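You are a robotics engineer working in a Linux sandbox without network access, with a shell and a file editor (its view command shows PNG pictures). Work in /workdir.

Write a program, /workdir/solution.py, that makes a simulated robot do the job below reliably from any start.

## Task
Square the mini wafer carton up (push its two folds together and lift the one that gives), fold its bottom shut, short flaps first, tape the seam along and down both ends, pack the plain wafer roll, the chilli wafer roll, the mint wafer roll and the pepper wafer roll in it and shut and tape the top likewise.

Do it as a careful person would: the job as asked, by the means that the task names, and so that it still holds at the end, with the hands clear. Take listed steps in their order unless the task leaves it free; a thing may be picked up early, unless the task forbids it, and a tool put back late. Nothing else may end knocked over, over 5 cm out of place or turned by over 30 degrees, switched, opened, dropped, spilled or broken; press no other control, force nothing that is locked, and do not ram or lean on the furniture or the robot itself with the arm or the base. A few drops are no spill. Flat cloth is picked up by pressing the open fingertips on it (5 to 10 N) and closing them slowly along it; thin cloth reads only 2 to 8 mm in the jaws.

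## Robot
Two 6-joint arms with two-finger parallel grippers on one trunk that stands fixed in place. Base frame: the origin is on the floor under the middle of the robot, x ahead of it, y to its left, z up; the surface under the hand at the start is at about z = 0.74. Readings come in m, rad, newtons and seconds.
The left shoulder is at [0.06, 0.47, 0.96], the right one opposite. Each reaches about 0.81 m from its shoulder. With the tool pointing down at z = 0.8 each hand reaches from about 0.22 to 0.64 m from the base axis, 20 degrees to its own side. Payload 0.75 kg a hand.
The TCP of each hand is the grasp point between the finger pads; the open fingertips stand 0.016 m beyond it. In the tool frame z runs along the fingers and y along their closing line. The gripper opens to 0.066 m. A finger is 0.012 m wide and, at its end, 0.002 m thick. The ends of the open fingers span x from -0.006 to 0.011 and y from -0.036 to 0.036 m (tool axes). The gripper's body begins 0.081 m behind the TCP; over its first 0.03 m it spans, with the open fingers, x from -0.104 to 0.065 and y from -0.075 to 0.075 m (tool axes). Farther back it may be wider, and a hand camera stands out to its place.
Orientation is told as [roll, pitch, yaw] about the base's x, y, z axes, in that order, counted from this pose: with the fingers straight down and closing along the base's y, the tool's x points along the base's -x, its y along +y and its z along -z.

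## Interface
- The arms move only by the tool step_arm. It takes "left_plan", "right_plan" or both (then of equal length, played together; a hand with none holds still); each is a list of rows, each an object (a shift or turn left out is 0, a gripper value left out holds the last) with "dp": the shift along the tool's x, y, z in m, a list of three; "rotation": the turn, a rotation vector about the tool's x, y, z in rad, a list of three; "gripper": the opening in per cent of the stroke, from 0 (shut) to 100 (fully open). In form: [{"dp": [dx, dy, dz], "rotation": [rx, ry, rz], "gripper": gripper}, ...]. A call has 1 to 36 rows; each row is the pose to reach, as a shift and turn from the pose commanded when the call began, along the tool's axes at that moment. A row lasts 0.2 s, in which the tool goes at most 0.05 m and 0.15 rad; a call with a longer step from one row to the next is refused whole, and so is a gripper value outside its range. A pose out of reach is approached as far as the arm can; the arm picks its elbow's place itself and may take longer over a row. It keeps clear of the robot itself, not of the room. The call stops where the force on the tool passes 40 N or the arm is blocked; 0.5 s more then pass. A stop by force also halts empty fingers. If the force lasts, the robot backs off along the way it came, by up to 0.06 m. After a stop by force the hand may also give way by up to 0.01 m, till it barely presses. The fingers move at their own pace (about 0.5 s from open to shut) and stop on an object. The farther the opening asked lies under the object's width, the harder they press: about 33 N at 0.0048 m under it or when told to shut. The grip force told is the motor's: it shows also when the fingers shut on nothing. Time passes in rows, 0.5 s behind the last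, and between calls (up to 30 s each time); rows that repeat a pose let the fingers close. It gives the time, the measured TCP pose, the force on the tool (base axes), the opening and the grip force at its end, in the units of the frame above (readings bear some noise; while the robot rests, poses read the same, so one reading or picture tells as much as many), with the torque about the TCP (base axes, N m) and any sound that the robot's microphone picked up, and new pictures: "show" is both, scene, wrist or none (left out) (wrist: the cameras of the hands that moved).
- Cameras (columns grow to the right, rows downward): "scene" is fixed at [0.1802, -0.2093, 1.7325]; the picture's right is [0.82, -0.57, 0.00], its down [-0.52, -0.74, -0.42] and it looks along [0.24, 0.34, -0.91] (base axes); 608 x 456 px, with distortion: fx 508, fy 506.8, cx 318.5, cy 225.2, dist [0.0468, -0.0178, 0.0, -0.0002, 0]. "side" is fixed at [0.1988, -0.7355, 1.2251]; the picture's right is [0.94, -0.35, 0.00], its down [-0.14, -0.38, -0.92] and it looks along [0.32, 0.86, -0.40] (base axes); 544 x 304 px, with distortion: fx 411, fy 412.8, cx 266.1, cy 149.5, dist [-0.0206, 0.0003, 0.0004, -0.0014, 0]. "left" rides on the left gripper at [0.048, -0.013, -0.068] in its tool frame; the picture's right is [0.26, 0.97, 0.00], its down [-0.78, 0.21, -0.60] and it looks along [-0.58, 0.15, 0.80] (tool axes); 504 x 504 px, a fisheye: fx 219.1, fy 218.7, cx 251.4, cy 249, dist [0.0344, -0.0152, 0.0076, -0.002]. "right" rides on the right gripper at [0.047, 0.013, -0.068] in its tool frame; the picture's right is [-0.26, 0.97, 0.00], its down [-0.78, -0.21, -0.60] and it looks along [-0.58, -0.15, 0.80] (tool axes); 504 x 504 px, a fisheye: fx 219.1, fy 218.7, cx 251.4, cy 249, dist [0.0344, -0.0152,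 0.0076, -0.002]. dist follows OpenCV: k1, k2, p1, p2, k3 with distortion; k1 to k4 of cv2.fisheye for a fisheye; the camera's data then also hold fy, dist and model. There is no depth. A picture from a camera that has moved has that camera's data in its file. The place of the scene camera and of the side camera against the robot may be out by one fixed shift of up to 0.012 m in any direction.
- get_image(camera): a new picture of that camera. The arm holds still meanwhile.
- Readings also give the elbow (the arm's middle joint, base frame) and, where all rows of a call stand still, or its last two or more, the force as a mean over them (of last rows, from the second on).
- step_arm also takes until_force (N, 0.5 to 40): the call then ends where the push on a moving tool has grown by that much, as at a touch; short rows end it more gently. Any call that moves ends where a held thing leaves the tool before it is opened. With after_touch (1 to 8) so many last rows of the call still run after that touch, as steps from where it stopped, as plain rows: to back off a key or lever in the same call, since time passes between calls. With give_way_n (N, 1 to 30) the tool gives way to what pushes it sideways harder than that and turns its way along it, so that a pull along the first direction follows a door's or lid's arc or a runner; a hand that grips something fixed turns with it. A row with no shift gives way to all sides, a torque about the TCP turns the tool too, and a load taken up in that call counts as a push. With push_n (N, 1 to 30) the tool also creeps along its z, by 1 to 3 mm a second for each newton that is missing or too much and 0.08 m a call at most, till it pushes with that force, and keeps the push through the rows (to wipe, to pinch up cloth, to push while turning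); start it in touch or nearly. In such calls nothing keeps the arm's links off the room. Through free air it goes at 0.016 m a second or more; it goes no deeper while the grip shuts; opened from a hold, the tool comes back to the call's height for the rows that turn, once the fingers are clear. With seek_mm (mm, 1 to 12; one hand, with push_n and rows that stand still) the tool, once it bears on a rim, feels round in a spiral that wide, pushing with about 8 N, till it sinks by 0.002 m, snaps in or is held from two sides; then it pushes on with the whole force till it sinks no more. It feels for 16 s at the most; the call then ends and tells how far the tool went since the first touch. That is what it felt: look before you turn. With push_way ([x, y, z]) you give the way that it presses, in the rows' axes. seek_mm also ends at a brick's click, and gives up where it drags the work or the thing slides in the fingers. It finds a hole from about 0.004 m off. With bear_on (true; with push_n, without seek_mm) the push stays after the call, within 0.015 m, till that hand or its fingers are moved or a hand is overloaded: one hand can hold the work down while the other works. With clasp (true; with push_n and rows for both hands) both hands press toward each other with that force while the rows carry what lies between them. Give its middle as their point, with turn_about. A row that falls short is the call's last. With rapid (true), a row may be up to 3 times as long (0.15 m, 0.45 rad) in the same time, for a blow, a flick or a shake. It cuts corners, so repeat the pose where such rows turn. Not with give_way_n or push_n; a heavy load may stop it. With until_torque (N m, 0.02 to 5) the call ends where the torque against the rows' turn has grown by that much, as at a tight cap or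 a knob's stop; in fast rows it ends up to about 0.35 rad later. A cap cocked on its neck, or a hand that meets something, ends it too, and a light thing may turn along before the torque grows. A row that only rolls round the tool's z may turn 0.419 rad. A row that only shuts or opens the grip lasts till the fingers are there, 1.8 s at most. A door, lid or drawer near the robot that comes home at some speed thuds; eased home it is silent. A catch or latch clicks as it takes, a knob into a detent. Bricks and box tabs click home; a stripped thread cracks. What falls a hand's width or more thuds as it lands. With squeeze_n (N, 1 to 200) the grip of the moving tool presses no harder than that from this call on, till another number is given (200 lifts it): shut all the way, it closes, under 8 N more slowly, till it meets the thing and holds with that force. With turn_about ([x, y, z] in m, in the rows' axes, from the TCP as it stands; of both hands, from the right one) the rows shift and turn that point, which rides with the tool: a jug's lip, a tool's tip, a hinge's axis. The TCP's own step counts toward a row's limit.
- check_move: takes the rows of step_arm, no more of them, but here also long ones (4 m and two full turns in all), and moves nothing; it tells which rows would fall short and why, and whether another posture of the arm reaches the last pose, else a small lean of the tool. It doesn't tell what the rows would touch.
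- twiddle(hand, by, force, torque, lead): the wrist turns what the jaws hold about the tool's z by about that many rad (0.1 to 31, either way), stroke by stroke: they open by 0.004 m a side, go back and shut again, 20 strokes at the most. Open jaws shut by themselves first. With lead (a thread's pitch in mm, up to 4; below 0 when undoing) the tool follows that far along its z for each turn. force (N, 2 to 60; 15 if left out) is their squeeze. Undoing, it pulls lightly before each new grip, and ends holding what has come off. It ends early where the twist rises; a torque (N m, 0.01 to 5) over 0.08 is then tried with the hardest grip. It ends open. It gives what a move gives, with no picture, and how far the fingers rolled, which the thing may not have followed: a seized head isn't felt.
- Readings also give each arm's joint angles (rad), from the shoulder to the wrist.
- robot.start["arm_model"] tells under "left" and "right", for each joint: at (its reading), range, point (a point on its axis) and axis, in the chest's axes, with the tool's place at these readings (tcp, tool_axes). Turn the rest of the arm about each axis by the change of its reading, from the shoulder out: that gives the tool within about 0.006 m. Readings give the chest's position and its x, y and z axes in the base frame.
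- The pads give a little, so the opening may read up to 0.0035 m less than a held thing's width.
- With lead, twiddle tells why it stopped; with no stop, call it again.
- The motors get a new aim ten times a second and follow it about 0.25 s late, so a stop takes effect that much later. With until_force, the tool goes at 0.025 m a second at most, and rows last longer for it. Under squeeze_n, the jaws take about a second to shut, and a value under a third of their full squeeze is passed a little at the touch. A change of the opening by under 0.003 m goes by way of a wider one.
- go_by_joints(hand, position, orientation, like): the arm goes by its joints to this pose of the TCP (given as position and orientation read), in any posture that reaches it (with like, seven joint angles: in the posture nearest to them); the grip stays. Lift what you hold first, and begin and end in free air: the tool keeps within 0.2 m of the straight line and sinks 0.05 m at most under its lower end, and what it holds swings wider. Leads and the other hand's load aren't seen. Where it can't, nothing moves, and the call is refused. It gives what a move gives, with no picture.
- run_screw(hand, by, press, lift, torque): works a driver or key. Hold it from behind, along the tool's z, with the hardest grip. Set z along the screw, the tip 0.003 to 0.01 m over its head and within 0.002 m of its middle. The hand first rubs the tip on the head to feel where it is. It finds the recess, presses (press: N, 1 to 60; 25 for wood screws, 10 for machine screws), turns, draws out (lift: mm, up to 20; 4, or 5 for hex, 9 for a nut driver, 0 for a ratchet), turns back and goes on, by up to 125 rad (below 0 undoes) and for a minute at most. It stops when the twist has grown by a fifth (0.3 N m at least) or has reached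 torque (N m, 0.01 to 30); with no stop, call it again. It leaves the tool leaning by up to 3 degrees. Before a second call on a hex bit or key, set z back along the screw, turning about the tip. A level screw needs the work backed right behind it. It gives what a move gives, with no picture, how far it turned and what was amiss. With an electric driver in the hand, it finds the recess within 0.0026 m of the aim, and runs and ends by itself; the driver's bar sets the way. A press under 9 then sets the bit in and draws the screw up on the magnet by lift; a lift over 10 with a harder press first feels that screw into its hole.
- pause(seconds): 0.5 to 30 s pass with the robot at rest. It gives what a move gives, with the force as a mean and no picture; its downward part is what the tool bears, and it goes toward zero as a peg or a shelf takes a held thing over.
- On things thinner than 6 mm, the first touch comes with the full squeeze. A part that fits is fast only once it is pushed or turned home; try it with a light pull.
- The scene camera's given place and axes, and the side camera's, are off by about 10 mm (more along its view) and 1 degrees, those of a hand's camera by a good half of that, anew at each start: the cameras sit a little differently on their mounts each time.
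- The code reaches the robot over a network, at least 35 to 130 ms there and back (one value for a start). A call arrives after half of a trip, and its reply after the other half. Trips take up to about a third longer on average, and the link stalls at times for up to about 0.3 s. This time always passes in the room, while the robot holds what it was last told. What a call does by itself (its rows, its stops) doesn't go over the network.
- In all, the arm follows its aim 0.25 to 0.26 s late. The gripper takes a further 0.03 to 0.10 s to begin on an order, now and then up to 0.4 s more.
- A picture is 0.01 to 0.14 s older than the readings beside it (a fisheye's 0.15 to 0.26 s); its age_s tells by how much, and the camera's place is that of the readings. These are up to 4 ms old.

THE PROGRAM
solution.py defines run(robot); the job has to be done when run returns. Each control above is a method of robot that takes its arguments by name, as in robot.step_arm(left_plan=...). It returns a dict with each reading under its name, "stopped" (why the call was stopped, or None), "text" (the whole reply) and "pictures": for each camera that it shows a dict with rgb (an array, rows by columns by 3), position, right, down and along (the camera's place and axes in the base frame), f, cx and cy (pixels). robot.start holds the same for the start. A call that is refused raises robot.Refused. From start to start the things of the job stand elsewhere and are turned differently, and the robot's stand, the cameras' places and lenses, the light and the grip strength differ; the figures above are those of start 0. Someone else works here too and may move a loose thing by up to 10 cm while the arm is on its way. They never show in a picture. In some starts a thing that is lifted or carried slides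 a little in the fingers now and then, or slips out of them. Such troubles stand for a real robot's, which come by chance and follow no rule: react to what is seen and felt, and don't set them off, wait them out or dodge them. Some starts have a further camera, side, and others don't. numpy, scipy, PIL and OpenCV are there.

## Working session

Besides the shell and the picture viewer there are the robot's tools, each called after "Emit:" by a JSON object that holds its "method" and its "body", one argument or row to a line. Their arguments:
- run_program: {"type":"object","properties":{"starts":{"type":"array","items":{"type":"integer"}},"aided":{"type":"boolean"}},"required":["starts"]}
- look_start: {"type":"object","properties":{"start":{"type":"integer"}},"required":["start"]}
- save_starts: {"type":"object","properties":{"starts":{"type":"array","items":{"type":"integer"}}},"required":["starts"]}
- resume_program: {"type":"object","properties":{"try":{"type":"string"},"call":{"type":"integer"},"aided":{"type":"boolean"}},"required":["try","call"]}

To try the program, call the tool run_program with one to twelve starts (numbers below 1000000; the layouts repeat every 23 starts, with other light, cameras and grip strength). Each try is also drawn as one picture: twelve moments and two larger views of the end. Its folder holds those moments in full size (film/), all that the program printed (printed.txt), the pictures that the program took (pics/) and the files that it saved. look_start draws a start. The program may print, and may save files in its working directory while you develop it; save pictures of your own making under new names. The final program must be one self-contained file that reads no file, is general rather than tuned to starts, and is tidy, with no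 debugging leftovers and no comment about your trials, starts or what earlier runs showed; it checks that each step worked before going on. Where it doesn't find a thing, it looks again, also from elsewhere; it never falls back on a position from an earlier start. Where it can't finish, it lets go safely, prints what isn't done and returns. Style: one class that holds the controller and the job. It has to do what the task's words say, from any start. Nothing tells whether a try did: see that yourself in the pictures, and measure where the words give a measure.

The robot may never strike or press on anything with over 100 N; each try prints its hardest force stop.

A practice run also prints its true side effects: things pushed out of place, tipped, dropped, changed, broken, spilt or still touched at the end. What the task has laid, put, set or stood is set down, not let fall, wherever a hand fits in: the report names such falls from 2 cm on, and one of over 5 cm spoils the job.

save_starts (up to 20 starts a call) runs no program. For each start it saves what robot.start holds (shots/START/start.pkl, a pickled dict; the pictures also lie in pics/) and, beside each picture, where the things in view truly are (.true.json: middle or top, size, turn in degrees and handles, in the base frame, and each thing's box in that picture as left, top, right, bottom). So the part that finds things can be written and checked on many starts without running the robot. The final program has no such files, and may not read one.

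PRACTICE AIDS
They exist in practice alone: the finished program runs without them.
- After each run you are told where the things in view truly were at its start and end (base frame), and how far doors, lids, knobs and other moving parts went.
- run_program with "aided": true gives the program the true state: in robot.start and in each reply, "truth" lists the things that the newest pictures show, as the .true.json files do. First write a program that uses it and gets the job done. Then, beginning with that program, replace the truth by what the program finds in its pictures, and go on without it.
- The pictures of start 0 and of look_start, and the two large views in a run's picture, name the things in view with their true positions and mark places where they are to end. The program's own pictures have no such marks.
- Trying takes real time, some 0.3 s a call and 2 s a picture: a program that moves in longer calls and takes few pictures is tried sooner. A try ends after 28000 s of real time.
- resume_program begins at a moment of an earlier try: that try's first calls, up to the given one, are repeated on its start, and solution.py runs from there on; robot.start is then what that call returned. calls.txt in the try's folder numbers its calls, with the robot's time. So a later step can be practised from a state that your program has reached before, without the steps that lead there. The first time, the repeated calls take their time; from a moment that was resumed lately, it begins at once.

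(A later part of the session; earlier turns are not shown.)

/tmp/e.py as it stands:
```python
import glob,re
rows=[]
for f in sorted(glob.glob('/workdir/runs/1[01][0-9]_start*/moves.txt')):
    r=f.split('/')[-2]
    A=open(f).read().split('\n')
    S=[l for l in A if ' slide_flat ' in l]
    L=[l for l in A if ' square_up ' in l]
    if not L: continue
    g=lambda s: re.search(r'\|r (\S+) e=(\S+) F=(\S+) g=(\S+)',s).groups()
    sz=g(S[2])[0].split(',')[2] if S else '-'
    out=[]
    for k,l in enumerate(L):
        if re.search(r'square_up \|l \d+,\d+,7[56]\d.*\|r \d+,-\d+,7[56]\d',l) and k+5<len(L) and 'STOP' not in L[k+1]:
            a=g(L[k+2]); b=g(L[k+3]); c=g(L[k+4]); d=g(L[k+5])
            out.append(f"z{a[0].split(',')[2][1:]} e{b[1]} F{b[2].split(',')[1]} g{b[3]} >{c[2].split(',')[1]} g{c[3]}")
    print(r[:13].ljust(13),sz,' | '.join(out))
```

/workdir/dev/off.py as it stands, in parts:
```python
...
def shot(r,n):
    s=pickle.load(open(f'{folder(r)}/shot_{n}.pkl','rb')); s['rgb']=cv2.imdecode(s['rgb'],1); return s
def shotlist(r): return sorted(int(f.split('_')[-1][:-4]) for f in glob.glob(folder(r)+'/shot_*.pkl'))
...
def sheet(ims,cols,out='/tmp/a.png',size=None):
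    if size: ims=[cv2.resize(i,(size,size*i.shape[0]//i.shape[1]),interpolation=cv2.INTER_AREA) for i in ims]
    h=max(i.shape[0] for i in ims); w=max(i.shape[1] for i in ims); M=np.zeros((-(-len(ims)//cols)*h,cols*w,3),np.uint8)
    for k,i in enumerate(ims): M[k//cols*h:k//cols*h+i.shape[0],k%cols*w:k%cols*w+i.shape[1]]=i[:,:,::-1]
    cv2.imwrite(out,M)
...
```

```bash
cd /workdir; cat src/2_vision.py; cat dev/b.py dev/full.py dev/off.py; ls dev
```

```text
    # ------------------------------------------------------------------ cameras and calibration

    @staticmethod
    def told_camera(picture):
        axes = np.column_stack([picture['right'], picture['down'], picture['along']])
        return np.array(picture['position']), Rotation.from_matrix(axes).as_matrix()

    def snap(self, hand):
        """A picture from a hand's camera, its fingers blacked out, with the joint readings at which it was taken."""
        picture = self.robot.get_image(camera=hand)['pictures'][hand]
        place, view = self.told_camera(picture)
        axes = view @ self.told_mount[hand][1].T
        q = inverse(hand, (place - axes @ self.told_mount[hand][0], axes), self.read_joints(hand))
        shot = {**picture, 'rgb': picture['rgb'].copy(), 'hand': hand, 'q': self.read_joints(hand) if q is None else q}
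        position, axes = forward(hand, shot['q'] + self.offset[hand])
        for side in (-1, 1):
            corners = (FINGER + Y * self.gap(hand) / 2) * [1, side, 1]
            edges = np.vstack([np.linspace(a, b, 9) for a in corners for b in corners])
            spots = np.column_stack(self.pixels(shot, position + edges @ axes.T))
            cv2.fillConvexPoly(shot['rgb'], cv2.convexHull(np.clip(spots, -200, 700).astype(np.int32)), (0, 0, 0))
        return shot

    def camera(self, shot):
        """Where the camera of a shot truly was."""
        hand = shot['hand']
        position, axes = forward(hand, shot['q'] + self.offset[hand])
        return position + axes @ self.mount[hand][0], axes @ self.mount[hand][1]

    def pixels(self, shot, points):
        place, view = self.camera(shot)
        x, y, z = np.moveaxis((points - place) @ view, -1, 0)
        radius = np.hypot(x, y) + 1e-9
        angle = np.arctan2(radius, z)
        bent = angle * np.polyval([*shot['dist'][::-1], 1], angle ** 2)
        scale = np.where(angle < 1.3, bent, 9) / radius
        return ((shot['f'] * x * scale + shot['cx']).astype(np.float32),
                (shot['fy'] * y * scale + shot['cy']).astype(np.float32))

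    def sample(self, shot, points):
        """The colours that a shot shows at a grid of points."""
        return cv2.remap(np.ascontiguousarray(shot['rgb']), *self.pixels(shot, points), cv2.INTER_LINEAR)

    @staticmethod
    def grid(origin, across, down, width, height):
        columns, rows = np.meshgrid(np.arange(width), np.arange(height))
        return origin + columns[..., None] * across + rows[..., None] * down

    def features(self, shot, plane):
        """Marks in a shot that is flattened onto a plane: their spots, descriptors, places and rays."""
        grey = cv2.cvtColor(self.sample(shot, self.grid(*plane)), cv2.COLOR_RGB2GRAY)
        block = np.ones((9, 9), np.uint8)
        lit = cv2.erode((cv2.morphologyEx(grey, cv2.MORPH_CLOSE, block) > 60).astype(np.uint8), block)
        sift = cv2.SIFT_create(contrastThreshold=0.03)
        marks = list({mark.pt: mark for mark in sift.detect(grey, lit) if mark.size < 14}.values())
        if len(marks) < 10:
            return None
        for mark in marks:
            mark.angle = 0
        marks, codes = sift.compute(grey, marks)
        spots = np.array([mark.pt for mark in marks]) - 0.25
        places = plane[0] + spots @ np.array(plane[1:3])
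        place, view = self.camera(shot)
        rays = (places - place) @ view
        return spots, np.sqrt(codes / (codes.sum(axis=1, keepdims=True) + 1)), places, \
            rays / np.linalg.norm(rays, axis=1, keepdims=True)

    @staticmethod
    def matches(a, b):
        likeness = a[1] @ b[1].T * (np.linalg.norm(a[0][:, None] - b[0], axis=2) < 80)
        first, second = np.arange(len(likeness)), likeness.argmax(axis=1)
        best, mutual = likeness[first, second], likeness.argmax(axis=0)[second] == first
        likeness[first, second] = 0
        good = mutual & (best > 0.88) & (1 - best < 0.6 * (1 - likeness.max(axis=1)))
        if good.sum() < 10:
            return []
        first, second = first[good], second[good]
        agree = cv2.findHomography(a[0][first], b[0][second], cv2.RANSAC, 3.0)[1].ravel() > 0
        return list(zip(first[agree], second[agree])) if agree.sum() >= 10 else []

    def landmarks(self, shots):
        """Marks on the table and the leaflet that three or more shots show: (shot, landmark, ray) and places."""
        slope = X * cos(60) + Z * sin(60)
        planes = [(np.array([0.68, 0.42, 0.75]), -Y / 1000, -X / 1000, 880, 520),
                  (np.array([0.67, 0.35, TABLE]) + slope * 0.34, -Y / 1000, -slope / 1000, 700, 380)]
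        sightings, places = [], []
        for plane in planes:
            found = {k: marks for k, shot in enumerate(shots) if (marks := self.features(shot, plane))}
            groups = {}
            for m in found:
                for n in (n for n in found if n < m):
                    for i, j in self.matches(found[m], found[n]):
                        group = groups.get((m, i), frozenset([(m, i)])) | groups.get((n, j), frozenset([(n, j)]))
                        groups.update(dict.fromkeys(group, group))
            for group in set(groups.values()):
                if len(group) >= 3 and len({k for k, _ in group}) == len(group):
                    sightings += [(k, len(places), *found[k][3][i]) for k, i in group]
                    places.append(np.median([found[k][2][i] for k, i in group], axis=0))
        return np.array(sightings), np.array(places)

    def adjust(self, shots, sightings, places):
        """Fit the joints' offsets and the cameras' mounts to the sightings. Gives their errors and the places."""
        seen_in, landmark, rays = sightings[:, 0].astype(int), sightings[:, 1].astype(int), sightings[:, 2:]
        spread = np.array(([0.02] * 3 + [0.05] * 3 + [0.004] * 3 + [0.008] * 3) * 2
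                          + ([0.0004] * 3 + [0.001] * 3) * len(shots))
        state = np.zeros(len(spread))

        def blocks(values, columns, count):
            return sparse.bsr_matrix((values, columns, np.arange(len(values) + 1)),
                                     shape=(3 * len(values), values.shape[2] * count)).tocsr()

        def adopt():
            for hand, values in zip(HANDS, state[:24].reshape(2, 12)):
                self.offset[hand] = values[:6].copy()
                place, view = self.told_mount[hand]
                self.mount[hand] = place + values[6:9], rotation(values[9:]) @ view

        for tolerance in (0.1, 0.05, 0.02, 0.01, 0.005, 0.003, 0.003, 0.003, 0.003):
            adopt()
            chain = np.hstack([np.zeros((6 * len(shots), 24)), np.eye(6 * len(shots))])
            eyes, views = [], []
            for k, (shot, jitter) in enumerate(zip(shots, state[24:].reshape(-1, 6))):
                hand, (place, view) = shot['hand'], self.camera(shot)
                q = shot['q'] + self.offset[hand]
                (position, axes), joints = forward(hand, q), jacobian(hand, q)
                joints[:3] += np.cross(joints[3:].T, place - position).T
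                column = 12 * HANDS.index(hand)
                chain[6 * k:6 * k + 6, column:column + 12] = np.hstack([joints, np.kron(np.eye(2), axes)])
                eyes.append(place + jitter[:3])
                views.append(rotation(jitter[3:]) @ view)
            seen = np.einsum('nij,nj->ni', np.array(views)[seen_in], rays)
            toward = places[landmark] - np.array(eyes)[seen_in]
            reach = np.linalg.norm(toward, axis=1, keepdims=True)
            toward /= reach
            errors = np.linalg.norm(toward - seen, axis=1)
            weight = 500 / np.sqrt(1 + (errors / tolerance) ** 2)[:, None, None]
            by_place = weight * (np.eye(3) - toward[:, :, None] * toward[:, None, :]) / reach[:, :, None]
            by_camera = np.concatenate([-by_place, weight * np.cross(np.eye(3), seen[:, None])], axis=2)
            miss = (weight[:, 0] * (toward - seen)).ravel()
            cameras, points = blocks(by_camera, seen_in, len(shots)), blocks(by_place, landmark, len(places))
            firmness = np.tile(np.eye(3) * 400, (len(places), 1, 1))
            np.add.at(firmness, landmark, np.einsum('nki,nkj->nij', by_place, by_place))
            slack = blocks(np.linalg.inv(firmness), np.arange(len(places)), len(places))
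            link = cameras.T @ points
            normal = chain.T @ (cameras.T @ cameras - link @ slack @ link.T).toarray() @ chain
            slope = chain.T @ (cameras.T @ miss - link @ (slack @ (points.T @ miss)))
            step = -np.linalg.solve(normal + np.diag(spread ** -2), slope + state / spread ** 2)
            state += step
            places = places - (slack @ (points.T @ miss + link.T @ (chain @ step))).reshape(-1, 3)
        adopt()
        return errors, places

    def calibrate(self):
        """Learn how far the joints' readings and the cameras' told places are off, from views of the table."""
        shots = []
        self.travel({hand: self.rest_pose(hand, STROKE) for hand in HANDS})
        for hand in HANDS:
            for posture in CALIBRATION_POSTURES:
                self.travel({hand: (*forward(hand, posture), None)})
                shots.append(self.snap(hand))
            self.travel({hand: self.rest_pose(hand)})
            table = np.vstack([self.sample(shot, self.grid(np.array([0.2, -0.4, TABLE]), X / 100, Y / 100, 42, 80))
                               for shot in shots if shot['hand'] == hand]).reshape(-1, 3)
            tints = -np.diff(np.log(table[table.min(axis=1) > 70] + 8.0), axis=1)
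            white = np.zeros(2)
            for width in (0.25, 0.15, 0.08):
                white = np.median(tints[np.linalg.norm(tints - white, axis=1) < width], axis=0)
            self.white[hand] = white
        sightings, places = self.landmarks(shots)
        if len(sightings) < 400:
            raise RuntimeError('too few landmarks to calibrate on')
        errors, places = self.adjust(shots, sightings, places)
        for hand in HANDS:
            self.aim[hand] = forward(hand, self.joints[hand] + self.offset[hand])
        agreeing = np.bincount(sightings[errors < 0.006, 0].astype(int), minlength=len(shots))
        if (errors < 0.006).mean() < 0.85 or (agreeing.reshape(2, -1) >= 15).sum(axis=1).min() < 5:
            raise RuntimeError('the calibration views disagree')
        leaflet = places[(places[:, 0] > 0.6) & (places[:, 2] > 0.81) & (np.abs(places[:, 1]) < 0.2)]
        if len(leaflet) > 20:
            self.leaflet_foot = np.percentile(leaflet[:, 0] - (leaflet[:, 2] - TABLE) * cos(60) / sin(60), 15)
        return shots

    def look(self, hands, target, reach=0.28, lean=35, bearing=0):
        """Pictures of a spot from each hand's own side, turned round the spot by `bearing`."""
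        goals = {}
        for hand in hands:
            for more, out in ((0, 0), (8, 0), (8, 0.04), (16, 0.04), (-15, 0), (24, 0.08), (-30, 0), (30, 0.15)):
                away = heading(SIDE[hand] * (105 + bearing)) * sin(lean + more) + Z * cos(lean + more)
                axes = frame(-away, -X)
                goals[hand] = target + away * (reach + out) - axes @ self.mount[hand][0], axes, STROKE
                if self.solve(hand, goals[hand], margin=0.1) is not None \
                        and self.clearance(hand, goals[hand])[[0, 1, 2, -1]].min() > 0.02:
                    break
        self.travel(goals)
        return [self.snap(hand) for hand in hands]

#!/usr/bin/env python3
"""b.py exp.py [run_folder_prefix call]: solution.py = src + harness + exp;  b.py: the clean program"""
import sys,glob,base64,zlib,subprocess,os
src=''.join(open(f).read() for f in sorted(glob.glob('/workdir/src/*.py')))
if len(sys.argv)>1:
    blob=''
    if len(sys.argv)>2:
        run=sorted(glob.glob(f'/workdir/runs/{sys.argv[2]}*'),key=len)[0]; blob=base64.b64encode(zlib.compress(open(f'{run}/state_{sys.argv[3]}.pkl','rb').read())).decode(); print(run)
    src+=open('/workdir/dev/harness.py').read()+open(sys.argv[1]).read()+f'\nBLOB={blob!r}\n'
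else:
    import re; src=re.sub(r'(?m)^ +self\.(note|check|mark)\(.*\)\n','',src)
compile(src,'solution.py','exec'); open('/workdir/solution.py','w').write(src); subprocess.run('date')
def run(robot):
    j=start(robot); j.checking=False
    j.work()
"""offline use of the program: J(run, call) gives the job with its saved state and a mock robot"""
import glob,pickle,os,numpy as np,cv2
src=''.join(open(f).read() for f in sorted(glob.glob('/workdir/src/*.py')))+open('/workdir/dev/harness.py').read()
open('/tmp/prog.py','w').write(src); exec(compile(src,'/tmp/prog.py','exec'))
def folder(r): return sorted(glob.glob(f'/workdir/runs/{r}*'),key=len)[0]
def shot(r,n):
    s=pickle.load(open(f'{folder(r)}/shot_{n}.pkl','rb')); s['rgb']=cv2.imdecode(s['rgb'],1); return s
def shotlist(r): return sorted(int(f.split('_')[-1][:-4]) for f in glob.glob(folder(r)+'/shot_*.pkl'))
class Mock:
    class Refused(Exception): pass
    def __init__(s): s.start=pickle.load(open('/workdir/shots/15/start.pkl','rb')); s.rows=0
    def step_arm(s,**k): s.rows+=len(k.get('left_plan',k.get('right_plan',[]))); return s.start
    go_by_joints=pause=step_arm
    def get_image(s,camera): return s.start
def J(r=None,n=None):
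    j=CartonJob(Mock())
    if r:
        n=n or max(int(f.split('_')[-1][:-4]) for f in glob.glob(folder(r)+'/state_*.pkl')); j.__dict__.update(pickle.load(open(f'{folder(r)}/state_{n}.pkl','rb')))
    return j
def sheet(ims,cols,out='/tmp/a.png',size=None):
    if size: ims=[cv2.resize(i,(size,size*i.shape[0]//i.shape[1]),interpolation=cv2.INTER_AREA) for i in ims]
    h=max(i.shape[0] for i in ims); w=max(i.shape[1] for i in ims); M=np.zeros((-(-len(ims)//cols)*h,cols*w,3),np.uint8)
    for k,i in enumerate(ims): M[k//cols*h:k//cols*h+i.shape[0],k%cols*w:k%cols*w+i.shape[1]]=i[:,:,::-1]
    cv2.imwrite(out,M)
def dry(r,n):
    j=J(r,n); j.check=j.note=lambda *a:0; j.mark=lambda *a:print('ok',a,j.robot.rows)
    j.find_tape=lambda *r:len(r)-1; j.outcomes=getattr(j,'outcomes',[]); j.taped=j.taped or set()
    def fb(hands=HANDS): j.box=(j.outcomes or [j.box])[0]; j.outcomes=[]; j.look([h for h in hands if not len(j.load[h])],j.box_frame(j.box)[0],0.34,35,0)
    j.find_box=fb; j.snap=lambda h:0; j.approach_box=lambda f,hands=HANDS: j.travel({h:f(h) for h in hands}); j.pose=lambda h: j.aim[h]
    j.fit=lambda shots,parts,guess,*a:(guess,1.0); j.gap=lambda h:0.022 if h=='right' else 0.048; j.truth=lambda *a:{}; j.see_packed=lambda: j.packed.update({len(j.packed):[0.06,-0.06,0.026,-0.026][len(j.packed)]}); j.snap=lambda h:{'q':j.joints[h],'hand':h}
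    j.search=lambda hand,name,finder,near,shots=(): (shots or j.look([hand],near,0.25,10), j.gun if 'gun' in name else j.rolls[name.split()[0]])[1]
    return j
def overlay(j,s,parts,scale=1.5,crop=None):
    im=cv2.resize(s['rgb'],None,fx=scale,fy=scale,interpolation=cv2.INTER_CUBIC); allp=[]
    for P,c in parts:
        E=[(a,b) for a in range(8) for b in range(a) if bin(a^b).count('1')==1] if len(P)==8 else [(i,(i+1)%len(P)) for i in range(len(P))]
        for a,b in E:
            u,v=j.pixels(s,P[a]+np.linspace(0,1,8)[:,None]*(P[b]-P[a])); q=(np.c_[u,v]+0.5)*scale-0.5; allp.append(q)
            cv2.polylines(im,[np.round(q*16).astype(np.int32)],False,(0,255,0),1,cv2.LINE_AA,4)
    q=np.vstack(allp); lo=np.clip(q.min(0)-25,0,None).astype(int); hi=(q.max(0)+25).astype(int)
    return im[lo[1]:hi[1],lo[0]:hi[0]]
def classes(j,s,centre,radius,colours=('card',),n=400):
    place=j.camera(s)[0]; ax=frame(centre-place,np.cross(centre-place,Z)); f=n/2*np.linalg.norm(centre-place)/radius; st=ax[:,:2].T/f
    g=j.grid(place+ax[:,2]-st.sum(0)*n/2,*st,n,n); sh,k=j.shares(s,g,colours)
    c=np.zeros((n,n,3)); c[...,:len(colours)]=sh*255; c[k==0]=(0,0,160)
    return c.astype(np.uint8)

an1.py
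an2.py
b.py
ba.py
cam.py
dry.py
e.py
e061.py
e062.py
e1.py
e2.py
e_pass.py
fit.py
full.py
geo.py
harness.py
lib.py
m.py
mk.py
mk.sh
off.py
ov.py
pics.py
see.py
sfm.py
solution_108.py
sub.py
t.py
tabs.py
x.py
```

```bash
cd /workdir; cat dev/harness.py dev/sub.py dev/e.py; echo ----; for s in 164 165 167; do echo "== $s"; cat runs/115_start$s/printed.txt | tail -25 | cut -c1-220; done
```

```text
# ---- development harness (not part of the final program)
import pickle, base64, sys, zlib, time, traceback
np.set_printoptions(precision=4, suppress=True, linewidth=170)
fmt = lambda v, k=0: ','.join(f'{a:.{k}f}' for a in np.ravel(v))
class Dev(CartonJob):
    n = 0; verbose = False; T = {}
    def state(self): return {k: v for k, v in self.__dict__.items() if k not in ('robot', 'reply', 'verbose', 'checking')}
    def mark(self, name=''):
        self.lastreply = {k: v for k, v in self.reply.items() if k not in ('pictures', 'truth')}
        pickle.dump(self.state(), open(f'state_{self.n}.pkl', 'wb'))
        if name: self.log(f'== {name} #{self.n} t={self.reply["time"]:.0f}')
    def call(self, control, **a):
        CartonJob.call(self, control, **a); self.n += 1
        self.moved = [h for h in HANDS if h + '_plan' in a]
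    def play(self, tracks, **o):
        s0 = len(self.sounds); f = sys._getframe(1)
        while f.f_code.co_name in ('move', 'shift', 'sweep', 'grip', 'play', 'press', 'release', 'roll_tape'): f = f.f_back
        who = f.f_code.co_name
        try: CartonJob.play(self, tracks, **o)
        finally:
            L = self.reply; t = f'#{self.n} {who}'
            for h in tracks:
                p, R = self.pose(h); t += f" |{h[0]} {fmt((p+R[:,2]*TIP)*1000)} e={fmt((p-self.aim[h][0])*1000)} F={fmt(L.get(h+'_mean force', L[h+'_wrist_force']))} g={self.gap(h)*1000:.0f}/{L[h+'_finger_force']:.0f}"
            t += ' ' + self.sounds[s0:][:120] + (' STOP ' + L['stopped'][:70] if L['stopped'] else '')
            open('moves.txt', 'a').write(t + '\n'); self.mark()
            if L['stopped'] or (self.verbose and who != 'travel'): print(t)
    def allowed(self, hand, rows):
        n = self.leeway(hand, rows) >= 0; r = CartonJob.allowed(self, hand, rows); self.n += n
        if n and not r: self.note('not allowed', *rows[-1][0])
        return r
    def seen(self, r):
        L = r.get('truth', []); L = L['things'] if isinstance(L, dict) else L
        return {t['name'].replace('mini wafer carton', 'C'): t for t in L}
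    def snap(self, hand):
        robot = self.robot; me = self
        class Tap:
            def get_image(s, camera):
                r = robot.get_image(camera=camera); me.T = {**me.T, **me.seen(r)}; me.fresh = me.seen(r); return r
        self.robot = Tap()
        try: shot = CartonJob.snap(self, hand)
        finally: self.robot = robot
        self.n += 1; shot['n'] = self.n; shot['T'] = self.fresh
        pickle.dump({**shot, 'rgb': cv2.imencode('.png', shot['rgb'])[1]}, open(f'shot_{self.n}.pkl', 'wb')); self.mark()
        return shot
    def describe(self, T):
        a = lambda n: f"{T[n]['now']:.0f}" if n in T else '?'
        o = 'wall ' + next((a(k) for k in ('C left wall', 'C right wall', 'C back wall') if k in T), '?')
        for e in ('bottom', 'top'): o += f" {e[:3]} " + '/'.join(a(f'C {w} {e} flap') for w in ('front', 'back', 'left', 'right'))
        for p, q in (('C', 'C back wall'), ('C left wall', 'C right wall')):
            if p in T and q in T: o += f" c={fmt((np.array(T[p]['centre'])+T[q]['centre'])*500)}"; break
        if 'C' in T: o += f" yaw {T['C']['yaw']:.0f} tilt {T['C']['tilt']}"
        return o
    def truth(self, tag='', cams=('scene', 'side')):
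        T = {}
        for c in cams:
            if c in self.cams: T.update(self.seen(self.robot.get_image(camera=c))); self.n += 1
        self.mark(); print(f'#{self.n} {tag}', self.describe(T), self.roller(T)); return T
    def roller(self, T):
        if not getattr(self, 'held', None) or 'red tape gun' not in T: return ''
        t = T['red tape gun']; p, R = self.pose('right'); o, G = self.gun_frame(self.held); u = heading(self.box['yaw']); B = np.array([u, np.cross(Z, u), Z])
        H = np.array(t['handles'][0]); d = np.array(t['centre']) - H; c = R @ G[:, 2]; d0 = unit(d); n = unit(np.cross(c, d0)); a = d0 * cos(10.3) - n * sin(10.3); b = d0 * sin(10.3) + n * cos(10.3)
        return f"roller {fmt(B @ (H + 0.23 * a - 0.03 * b - self.top()) * 1000)} est {fmt(B @ (p + R @ (o + G @ ROLLER) - self.top()) * 1000)} g={self.gap('right')*1000:.1f}/{self.reply['right_finger_force']:.0f}" 
    checking = True
    def check(self, tag):
        if self.checking: self.truth(tag)
    def log(self, t):
        open('notes.txt', 'a').write(t + '\n')
        if self.checking: print(t)
    def note(self, *a): self.log(f'#{self.n} ' + ' '.join(f'{v:.3f}' if isinstance(v, (float, np.floating)) else str(v) for v in a))
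    def fit(self, *a, **k):
        r = CartonJob.fit(self, *a, **k); self.fits = getattr(self, 'fits', [])[-30:] + [r[1]]; return r
    def find_box(self, *c, **k):
        self.T = {}; self.fits = []
        try: CartonJob.find_box(self, *c, **k)
        finally:
            b = self.box; self.mark(); self.log(f"#{self.n} box {fmt([b['x']*1000,b['y']*1000])} yaw {b['yaw']:.0f} roll {b['roll']} sh {b['shear']:.0f} fl {fmt([b[f] for f in FLAPS])} fit {fmt(self.fits[:4],2)} || {self.describe(self.T)}")
def start(robot):
    if not BLOB:
        j = Dev(robot); j.cams = list(robot.start['pictures']); return j
    j = Dev.__new__(Dev); j.robot = robot; j.__dict__.update(pickle.loads(zlib.decompress(base64.b64decode(BLOB))))
    j.outcomes = getattr(j, 'outcomes', []); j.gun_taken = getattr(j, 'gun_taken', False); j.taped = j.taped or set()
    j.strip_laid = getattr(j, 'strip_laid', False); j.put_down = getattr(j, 'put_down', {})
    j.squarings = getattr(j, 'squarings', 0); j.strips = getattr(j, 'strips', 0); j.misses = getattr(j, 'misses', []) or []; j.long_flaps_set = getattr(j, 'long_flaps_set', min(j.box['near'], j.box['far']) > 40 if j.box else False)
    j.reply = {**getattr(j, 'lastreply', {}), **robot.start}
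    return j
def go_on(j, first, count=99):
    """run the stages from the one whose name holds `first`"""
    stages = j.stages(); k = next(k for k, s in enumerate(stages) if first in s[0]); j.stages = lambda: stages[k:k + count]
    Dev.state = lambda self: {k: v for k, v in self.__dict__.items() if k not in ('robot', 'reply', 'verbose', 'checking', 'stages')}
    j.work()
import glob
def sub(a,b,count=1):
    """replace a by b in whichever src/dev file holds it"""
    fs=[f for f in sorted(glob.glob('/workdir/src/*.py'))+['/workdir/dev/harness.py','/workdir/dev/off.py'] if a in open(f).read()]
    if len(fs)!=1 or (count and open(fs[0]).read().count(a)!=count): print('!!! NO UNIQUE MATCH',fs,a[:90]); return
    s=open(fs[0]).read(); open(fs[0],'w').write(s.replace(a,b))
def span(a,b,new):
    """replace from the start of a up to the start of b"""
    fs=[f for f in sorted(glob.glob('/workdir/src/*.py')) if a in open(f).read()]
    if len(fs)!=1: print('!!! NO UNIQUE MATCH',fs,a[:90]); return
    s=open(fs[0]).read(); i=s.index(a); k=s.index(b,i+1) if b else len(s); open(fs[0],'w').write(s[:i]+new+s[k:])
def run(robot):
    j=start(robot); j.checking=True; j.verbose=True
    j.packed={'plain':0.097,'chilli':-0.094,'mint':0.031,'pepper':-0.03}
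    for more,site in ((0.001,(0.366,0.015,90)),(0.002,(0.42,0.015,90)),(0.002,(0.32,0.015,90)),(0.003,(0.40,0.015,90)),(0.0015,(0.34,0.015,90))):
        print('--- more',more,site); j.more=more
        j.turn_box(*site)
----
== 164
#220 travel |l 359,206,935 e=0,0,0 F=3,-3,-0 g=33/0 heard: thud STOP stopped in row 9 (left hand): the held thing left the tool; the comman
Trouble while trying to pack the plain roll: stopped in row 9 (left hand): the held thing left the tool; the commanded pose is now the measured one.
#373 take_gun |r 471,-412,989 e=0,0,0 F=-0,-0,-2 g=0/21  STOP stopped in row 6 (right hand): the held thing left the tool; the comma
Trouble while trying to tape the top: stopped in row 6 (right hand): the held thing left the tool; the commanded pose is now the measured one.
Trouble while trying to tape the top: the tape gun is nowhere to be seen.
Trouble while trying to tape the top: the tape gun is nowhere to be seen.
Trouble while trying to tape the top: the tape gun is nowhere to be seen.
Trouble while trying to tape the top: the tape gun is nowhere to be seen.
Trouble while trying to tape the top: the tape gun is nowhere to be seen.
Trouble while trying to tape the top: the tape gun is nowhere to be seen.
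Trouble while trying to tape the top: the tape gun is nowhere to be seen.
Trouble while trying to tape the top: the tape gun is nowhere to be seen.
Trouble while trying to tape the top: the tape gun is nowhere to be seen.
Trouble while trying to tape the top: the tape gun is nowhere to be seen.
Trouble while trying to tape the top: the tape gun is nowhere to be seen.
Trouble while trying to tape the top: the tape gun is nowhere to be seen.
Trouble while trying to tape the top: the tape gun is nowhere to be seen.
Trouble while trying to tape the top: the tape gun is nowhere to be seen.
Trouble while trying to tape the top: the tape gun is nowhere to be seen.
Not done: tape the top.
== 165
#172 take_gun |r 417,-405,849 e=0,0,0 F=1,-1,1 g=0/1  STOP stopped in row 11 (right hand): the held thing left the tool; the comm
Trouble while trying to tape the bottom: stopped in row 11 (right hand): the held thing left the tool; the commanded pose is now the measured one.
#197 take_gun |r 459,-426,989 e=0,0,0 F=1,0,-2 g=0/24  STOP stopped in row 6 (right hand): the held thing left the tool; the comma
Trouble while trying to tape the bottom: stopped in row 6 (right hand): the held thing left the tool; the commanded pose is now the measured one.
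Trouble while trying to tape the bottom: the tape gun is nowhere to be seen.
Trouble while trying to tape the bottom: the handle is not between the fingers.
Trouble while trying to tape the bottom: the handle is not between the fingers.
Trouble while trying to tape the bottom: the handle is not between the fingers.
Trouble while trying to tape the bottom: the handle is not between the fingers.
Trouble while trying to tape the bottom: the handle is not between the fingers.
Trouble while trying to tape the bottom: the handle is not between the fingers.
Trouble while trying to tape the bottom: the handle is not between the fingers.
Trouble while trying to tape the bottom: the handle is not between the fingers.
Trouble while trying to tape the bottom: the handle is not between the fingers.
Trouble while trying to tape the bottom: the handle is not between the fingers.
Trouble while trying to tape the bottom: the handle is not between the fingers.
Trouble while trying to tape the bottom: the handle is not between the fingers.
Not done: tape the bottom, turn the carton over, pack the plain roll, pack the chilli roll, pack the mint roll, pack the pepper roll, fold the short top flaps, fold the long top flaps, tape the top.
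== 167
#166 travel |r 527,-365,997 e=0,0,0 F=0,-0,-0 g=0/25 heard: thud STOP stopped in row 17 (right hand): the held thing left the tool; the comm
Trouble while trying to tape the bottom: stopped in row 17 (right hand): the held thing left the tool; the commanded pose is now the measured one.
Trouble while trying to tape the bottom: the right arm does not reach [ 0.591 -0.671  1.081].
Trouble while trying to tape the bottom: the right arm does not reach [ 0.591 -0.671  1.081].
Trouble while trying to tape the bottom: the right arm does not reach [ 0.591 -0.671  1.081].
Trouble while trying to tape the bottom: the right arm does not reach [ 0.591 -0.671  1.081].
Trouble while trying to tape the bottom: the right arm does not reach [ 0.591 -0.671  1.081].
Trouble while trying to tape the bottom: the right arm does not reach [ 0.591 -0.671  1.081].
Trouble while trying to tape the bottom: the right arm does not reach [ 0.591 -0.671  1.081].
Trouble while trying to tape the bottom: the right arm does not reach [ 0.591 -0.671  1.081].
Trouble while trying to tape the bottom: the right arm does not reach [ 0.591 -0.671  1.081].
Trouble while trying to tape the bottom: the right arm does not reach [ 0.591 -0.671  1.081].
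Trouble while trying to tape the bottom: the right arm does not reach [ 0.591 -0.671  1.081].
Trouble while trying to tape the bottom: the right arm does not reach [ 0.591 -0.671  1.081].
Trouble while trying to tape the bottom: the right arm does not reach [ 0.591 -0.671  1.081].
Trouble while trying to tape the bottom: the right arm does not reach [ 0.591 -0.671  1.081].
Trouble while trying to tape the bottom: the right arm does not reach [ 0.591 -0.671  1.081].
Not done: tape the bottom, turn the carton over, pack the plain roll, pack the chilli roll, pack the mint roll, pack the pepper roll, fold the short top flaps, fold the long top flaps, tape the top.
```

```bash
cd /workdir; for s in 164 165 167; do echo "== $s"; ls runs/115_start$s/film | head -20 | tr '\n' ' '; ls runs/115_start$s/*.png 2>/dev/null | head; done; ls runs/115_start164 | grep -v -E '^(state|shot)_' ; grep -n -E '^#(36[5-9]|37[0-9]|38[0-5]) ' runs/115_start164/moves.txt runs/115_start164/notes.txt | cut -c1-220
```

```text
== 164
00_0s.png 01_51s.png 02_127s.png 03_181s.png 04_257s.png 05_406s.png 06_571s.png 07_878s.png 08_1027s.png 09_1203s.png 10_1483s.png 11_1672s.png runs/115_start164/film.png
== 165
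00_0s.png 01_34s.png 02_84s.png 03_124s.png 04_177s.png 05_220s.png 06_312s.png 07_396s.png 08_549s.png 09_686s.png 10_894s.png 11_952s.png runs/115_start165/film.png
== 167
00_0s.png 01_35s.png 02_85s.png 03_127s.png 04_160s.png 05_230s.png 06_287s.png 07_404s.png 08_502s.png 09_623s.png 10_852s.png 11_929s.png runs/115_start167/film.png
calls.txt
film
film.png
moves.txt
notes.txt
pics
printed.txt
solution.py
runs/115_start164/moves.txt:235:#366 travel |r 397,-408,870 e=-0,-1,-0 F=3,0,-0 g=66/0 
runs/115_start164/moves.txt:236:#368 grasp_gun |r 396,-407,810 e=-1,1,-0 F=0,-0,2 g=66/0 
runs/115_start164/moves.txt:237:#369 grasp_gun |r 396,-407,750 e=-0,0,-0 F=1,0,2 g=66/0 
runs/115_start164/moves.txt:238:#370 grasp_gun |r 395,-407,747 e=-2,0,-3 F=-0,-0,3 g=22/16 
runs/115_start164/moves.txt:239:#371 take_gun |r 467,-411,903 e=-1,-1,0 F=-5,-1,-5 g=22/16 
runs/115_start164/moves.txt:240:#372 take_gun |r 467,-412,903 e=-2,-1,-0 F=-4,-0,-5 g=22/26 
runs/115_start164/moves.txt:241:#373 take_gun |r 471,-412,989 e=0,0,0 F=-0,-0,-2 g=0/21  STOP stopped in row 6 (right hand): the held thing left the tool; the comma
runs/115_start164/moves.txt:242:#374 retreat |l 397,75,1041 e=0,1,8 F=0,-0,-2 g=66/0 
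runs/115_start164/moves.txt:243:#375 retreat |l 398,75,1052 e=1,2,9 F=-0,-1,-2 g=66/0 
runs/115_start164/moves.txt:244:#376 retreat |r 471,-412,990 e=0,0,1 F=-1,0,-2 g=0/22 
runs/115_start164/moves.txt:245:#377 let_go |r 472,-413,990 e=1,-0,1 F=-0,0,-2 g=0/21 
runs/115_start164/moves.txt:246:#378 retreat |r 471,-413,1037 e=-0,-1,8 F=0,0,-3 g=0/21 
runs/115_start164/moves.txt:247:#379 retreat |r 470,-413,1046 e=-1,-1,6 F=-1,-0,-2 g=0/21 
runs/115_start164/moves.txt:248:#380 travel |l 299,419,1037 e=-2,-1,3 F=4,-1,1 g=66/0 
runs/115_start164/moves.txt:249:#382 travel |r 299,-419,1039 e=-1,1,5 F=3,0,1 g=66/0 
runs/115_start164/moves.txt:250:#384 travel |l 400,63,985 e=-1,-1,-3 F=-3,3,-1 g=66/0 |r 404,-248,985 e=-1,-0,1 F=-3,-2,-1 g=66/0 
runs/115_start164/notes.txt:103:#365 fit_gun 0.992 0.357 -0.406 -1.530 0
runs/115_start164/notes.txt:104:#367 gun 0.001 0.992
```

```bash
cd /workdir; cat > /tmp/v.py <<'E'
exec(open('/workdir/dev/off.py').read())
ims=[]
for r,after in (('115_start164',384),('115_start165',198),('115_start167',167)):
    L=[n for n in shotlist(r) if n>after]
    c=0
    for n in L[:30]:
        s=shot(r,n)
        t=s['T'].get('red tape gun')
        if s['hand']=='right':
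            print(r,n,t and {k:t[k] for k in t if k!='name'})
            if c<4 and (t or r.endswith('167')): ims.append(s['rgb']); c+=1
            if c==4: break
sheet(ims,4,size=480)
E
python /tmp/v.py | cut -c1-330
```

```text
115_start164 386 {'centre': [0.384, -0.321, 0.789], 'size': [0.307, 0.125, 0.058], 'yaw': -8.0, 'tilt': 90, 'foot_top_z': [0.676, 0.903], 'handles': [[0.292, -0.308, 0.772]]}
115_start164 388 {'centre': [0.384, -0.321, 0.789], 'size': [0.307, 0.125, 0.058], 'yaw': -8.0, 'tilt': 90, 'foot_top_z': [0.676, 0.903], 'handles': [[0.292, -0.308, 0.772]]}
115_start164 390 {'centre': [0.384, -0.321, 0.789], 'size': [0.307, 0.125, 0.058], 'yaw': -8.0, 'tilt': 90, 'foot_top_z': [0.676, 0.903], 'handles': [[0.292, -0.308, 0.772]]}
115_start164 392 {'centre': [0.384, -0.321, 0.789], 'size': [0.307, 0.125, 0.058], 'yaw': -8.0, 'tilt': 90, 'foot_top_z': [0.676, 0.903], 'handles': [[0.292, -0.308, 0.772]]}
115_start165 210 {'centre': [0.289, -0.454, 0.769], 'size': [0.307, 0.125, 0.058], 'yaw': -53.0, 'tilt': 0, 'foot_top_z': [0.74, 0.798], 'handles': [[0.22, -0.389, 0.769]]}
115_start165 212 {'centre': [0.289, -0.454, 0.769], 'size': [0.307, 0.125, 0.058], 'yaw': -53.0, 'tilt': 0, 'foot_top_z': [0.74, 0.798], 'handles': [[0.22, -0.389, 0.769]]}
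115_start165 214 {'centre': [0.289, -0.454, 0.769], 'size': [0.307, 0.125, 0.058], 'yaw': -53.0, 'tilt': 0, 'foot_top_z': [0.74, 0.798], 'handles': [[0.22, -0.389, 0.769]]}
115_start165 216 {'centre': [0.289, -0.454, 0.769], 'size': [0.307, 0.125, 0.058], 'yaw': -53.0, 'tilt': 0, 'foot_top_z': [0.74, 0.798], 'handles': [[0.22, -0.389, 0.769]]}
115_start167 179 None
115_start167 181 None
115_start167 183 None
115_start167 185 None
```

View /tmp/a.png

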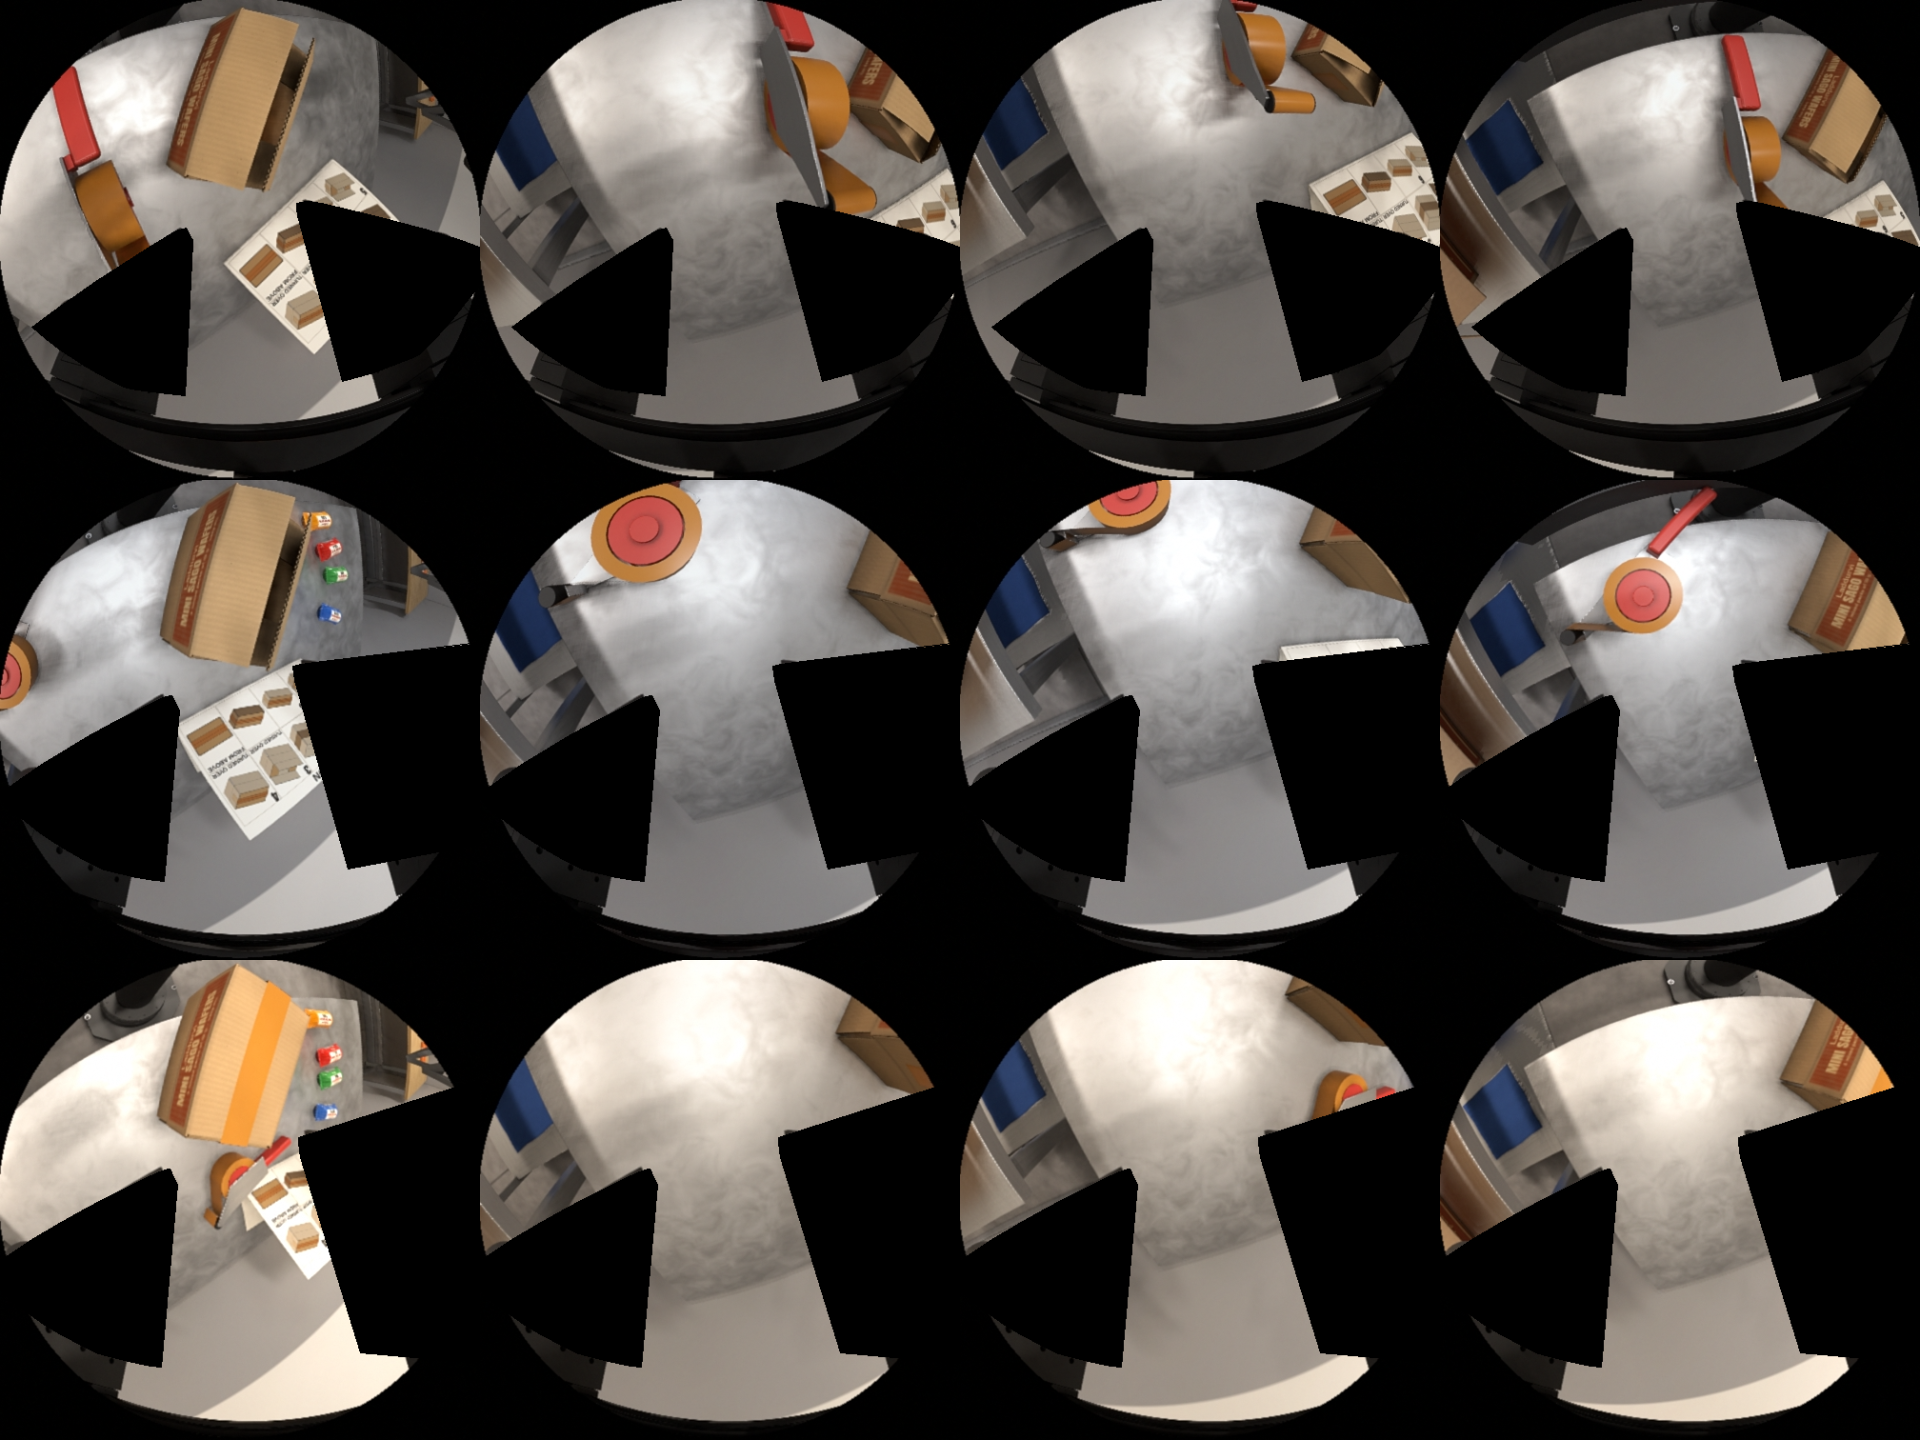

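```bash
cd /workdir; for d in $(ls -d runs/*_start* | awk -F'[/_]' '$2>=85' ); do if [ -f $d/printed.txt ] && grep -q -E "right hand\): the held thing left|not in the hand|does not sit well" $d/printed.txt; then echo "== $d: $(tail -1 $d/printed.txt | cut -c1-60)"; grep -E "^#.*right hand\): the held thing left|not in the hand|does not sit well" $d/printed.txt | cut -c1-90 | head -4; fi; done; ls -d runs/*_start* | awk -F'[/_]' '$2>=85{print $2}' | sort | uniq -c | awk '$1>2' | tr '\n' ';'
```

```text
== runs/085_start5: FAILED taping the bottom did not work
#239 take_gun |r 415,-405,907 e=0,0,0 F=0,-1,0 g=0/19  STOP stopped in row 16 (right hand)
== runs/090_start0: Not done: tape the bottom, turn the carton over, pack the pl
#164 travel |r 305,-417,1038 e=0,0,0 F=-1,-1,-1 g=0/26 heard: thud STOP stopped in row 16 
== runs/096_start1: The carton is packed and taped.
#298 shut_flaps |r 412,-65,837 e=0,0,0 F=2,-0,5 g=33/1  STOP stopped in row 14 (right hand
== runs/096_start11: The carton is packed and taped.
#660 shut_flaps |r 414,-64,837 e=0,0,0 F=2,0,3 g=33/1  STOP stopped in row 14 (right hand)
== runs/096_start2: Not done: tape the bottom, turn the carton over, pack the pl
#134 travel |r 527,-323,1034 e=0,0,0 F=4,0,1 g=0/26 heard: thud STOP stopped in row 9 (rig
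#198 travel |r 543,-313,1138 e=0,0,0 F=-5,-2,-3 g=3/0 heard: thud STOP stopped in row 20 (
#222 recover_gun |r 234,-103,807 e=0,0,0 F=0,1,1 g=10/0  STOP stopped in row 5 (right hand
== runs/096_start4: Not done: tape the bottom, turn the carton over, pack the pl
#137 shut_flaps |r 408,-131,908 e=0,0,0 F=1,-1,7 g=33/1  STOP stopped in row 15 (right han
== runs/098_start13: The carton is packed and taped.
#97 shut_flaps |r 405,-127,907 e=0,0,0 F=2,-0,6 g=32/0  STOP stopped in row 15 (right hand
#313 shut_flaps |r 408,-61,835 e=0,0,0 F=2,1,5 g=33/0  STOP stopped in row 14 (right hand)
== runs/098_start14: The carton is packed and taped.
#401 shut_flaps |r 413,-67,836 e=0,0,0 F=1,0,6 g=31/1  STOP stopped in row 14 (right hand)
== runs/098_start23: Not done: pack the plain roll, pack the chilli roll, pack th
#233 take_gun |r 402,-346,891 e=0,0,0 F=3,-0,-0 g=0/17  STOP stopped in row 16 (right hand
Trouble while trying to pack the plain roll: the plain roll is not in the hand.
Trouble while trying to pack the plain roll: the plain roll is not in the hand.
Trouble while trying to pack the plain roll: the plain roll is not in the hand.
== runs/098_start26: The carton is packed and taped.
Trouble while trying to tape the top: the gun does not sit well in the hand.
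== runs/098_start28: The carton is packed and taped.
#368 shut_flaps |r 417,-65,836 e=0,0,0 F=-0,-2,6 g=33/1  STOP stopped in row 14 (right han
== runs/098_start6: The carton is packed and taped.
#419 shut_flaps |r 413,-60,837 e=0,0,0 F=1,-2,6 g=32/1  STOP stopped in row 14 (right hand
== runs/105_start23: The carton is packed and taped.
#357 take_gun |r 419,-343,907 e=0,0,0 F=0,0,0 g=0/18  STOP stopped in row 16 (right hand):
== runs/106_start24: The carton is packed and taped.
Trouble while trying to pack the pepper roll: the pepper roll is not in the hand.
#365 shut_flaps |r 415,-68,838 e=0,0,0 F=2,1,5 g=39/0  STOP stopped in row 14 (right hand)
== runs/106_start46: The carton is packed and taped.
#411 travel |r 407,-341,975 e=0,0,0 F=-1,-0,0 g=0/23  STOP stopped in row 23 (right hand):
== runs/107_start27: The carton is packed and taped.
Trouble while trying to pack the plain roll: the plain roll is not in the hand.
== runs/107_start39: The carton is packed and taped.
#341 take_gun |r 418,-406,986 e=0,0,0 F=1,0,-2 g=0/20  STOP stopped in row 6 (right hand):
== runs/108_start1000: The carton is packed and taped.
== runs/108_start47: The carton is packed and taped.
== runs/108_start48: The carton is packed and taped.
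== runs/108_start50: The carton is packed and taped.
== runs/108_start51: The carton is packed and taped.
== runs/108_start53: The carton is packed and taped.
Trouble while trying to pack the plain roll: the plain roll is not in the hand.
== runs/108_start58: The carton is packed and taped.
Trouble while trying to pack the pepper roll: the pepper roll is not in the hand.
== runs/109_start51: The carton is packed and taped.
#97 shut_flaps |r 407,-128,910 e=0,0,0 F=2,0,6 g=38/0  STOP stopped in row 15 (right hand)
== runs/112_start70: The carton is packed and taped.
#379 shut_flaps |r 416,-66,837 e=0,0,0 F=0,-0,5 g=38/0  STOP stopped in row 14 (right hand
== runs/112_start71: The carton is packed and taped.
#97 shut_flaps |r 411,-130,912 e=0,0,0 F=2,2,6 g=38/0  STOP stopped in row 15 (right hand)
== runs/112_start74: The carton is packed and taped.
#337 shut_flaps |r 418,-64,836 e=0,0,0 F=2,1,7 g=39/0  STOP stopped in row 14 (right hand)
== runs/112_start76: The carton is packed and taped.
#189 take_gun |r 410,-406,880 e=0,0,0 F=0,0,1 g=0/17  STOP stopped in row 14 (right hand):
== runs/114_start94: The carton is packed and taped.
#336 shut_flaps |r 416,-58,838 e=0,0,0 F=2,0,5 g=39/0  STOP stopped in row 14 (right hand)
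== runs/115_start162: The carton is packed and taped.
#214 shut_flaps |r 409,-132,911 e=0,0,0 F=1,1,6 g=39/0  STOP stopped in row 15 (right hand
== runs/115_start164: Not done: tape the top.
#373 take_gun |r 471,-412,989 e=0,0,0 F=-0,-0,-2 g=0/21  STOP stopped in row 6 (right hand
== runs/115_start165: Not done: tape the bottom, turn the carton over, pack the pl
#172 take_gun |r 417,-405,849 e=0,0,0 F=1,-1,1 g=0/1  STOP stopped in row 11 (right hand):
#197 take_gun |r 459,-426,989 e=0,0,0 F=1,0,-2 g=0/24  STOP stopped in row 6 (right hand):
== runs/115_start166: The carton is packed and taped.
#97 shut_flaps |r 410,-128,909 e=0,0,0 F=2,0,5 g=36/2  STOP stopped in row 15 (right hand)
== runs/115_start167: Not done: tape the bottom, turn the carton over, pack the pl
#166 travel |r 527,-365,997 e=0,0,0 F=0,-0,-0 g=0/25 heard: thud STOP stopped in row 17 (r
      4 085;      4 088;      4 090;      6 096;      8 098;      4 105;      5 106;      5 107;     12 108;      3 109;     10 112;     10 114;     12 115;
```

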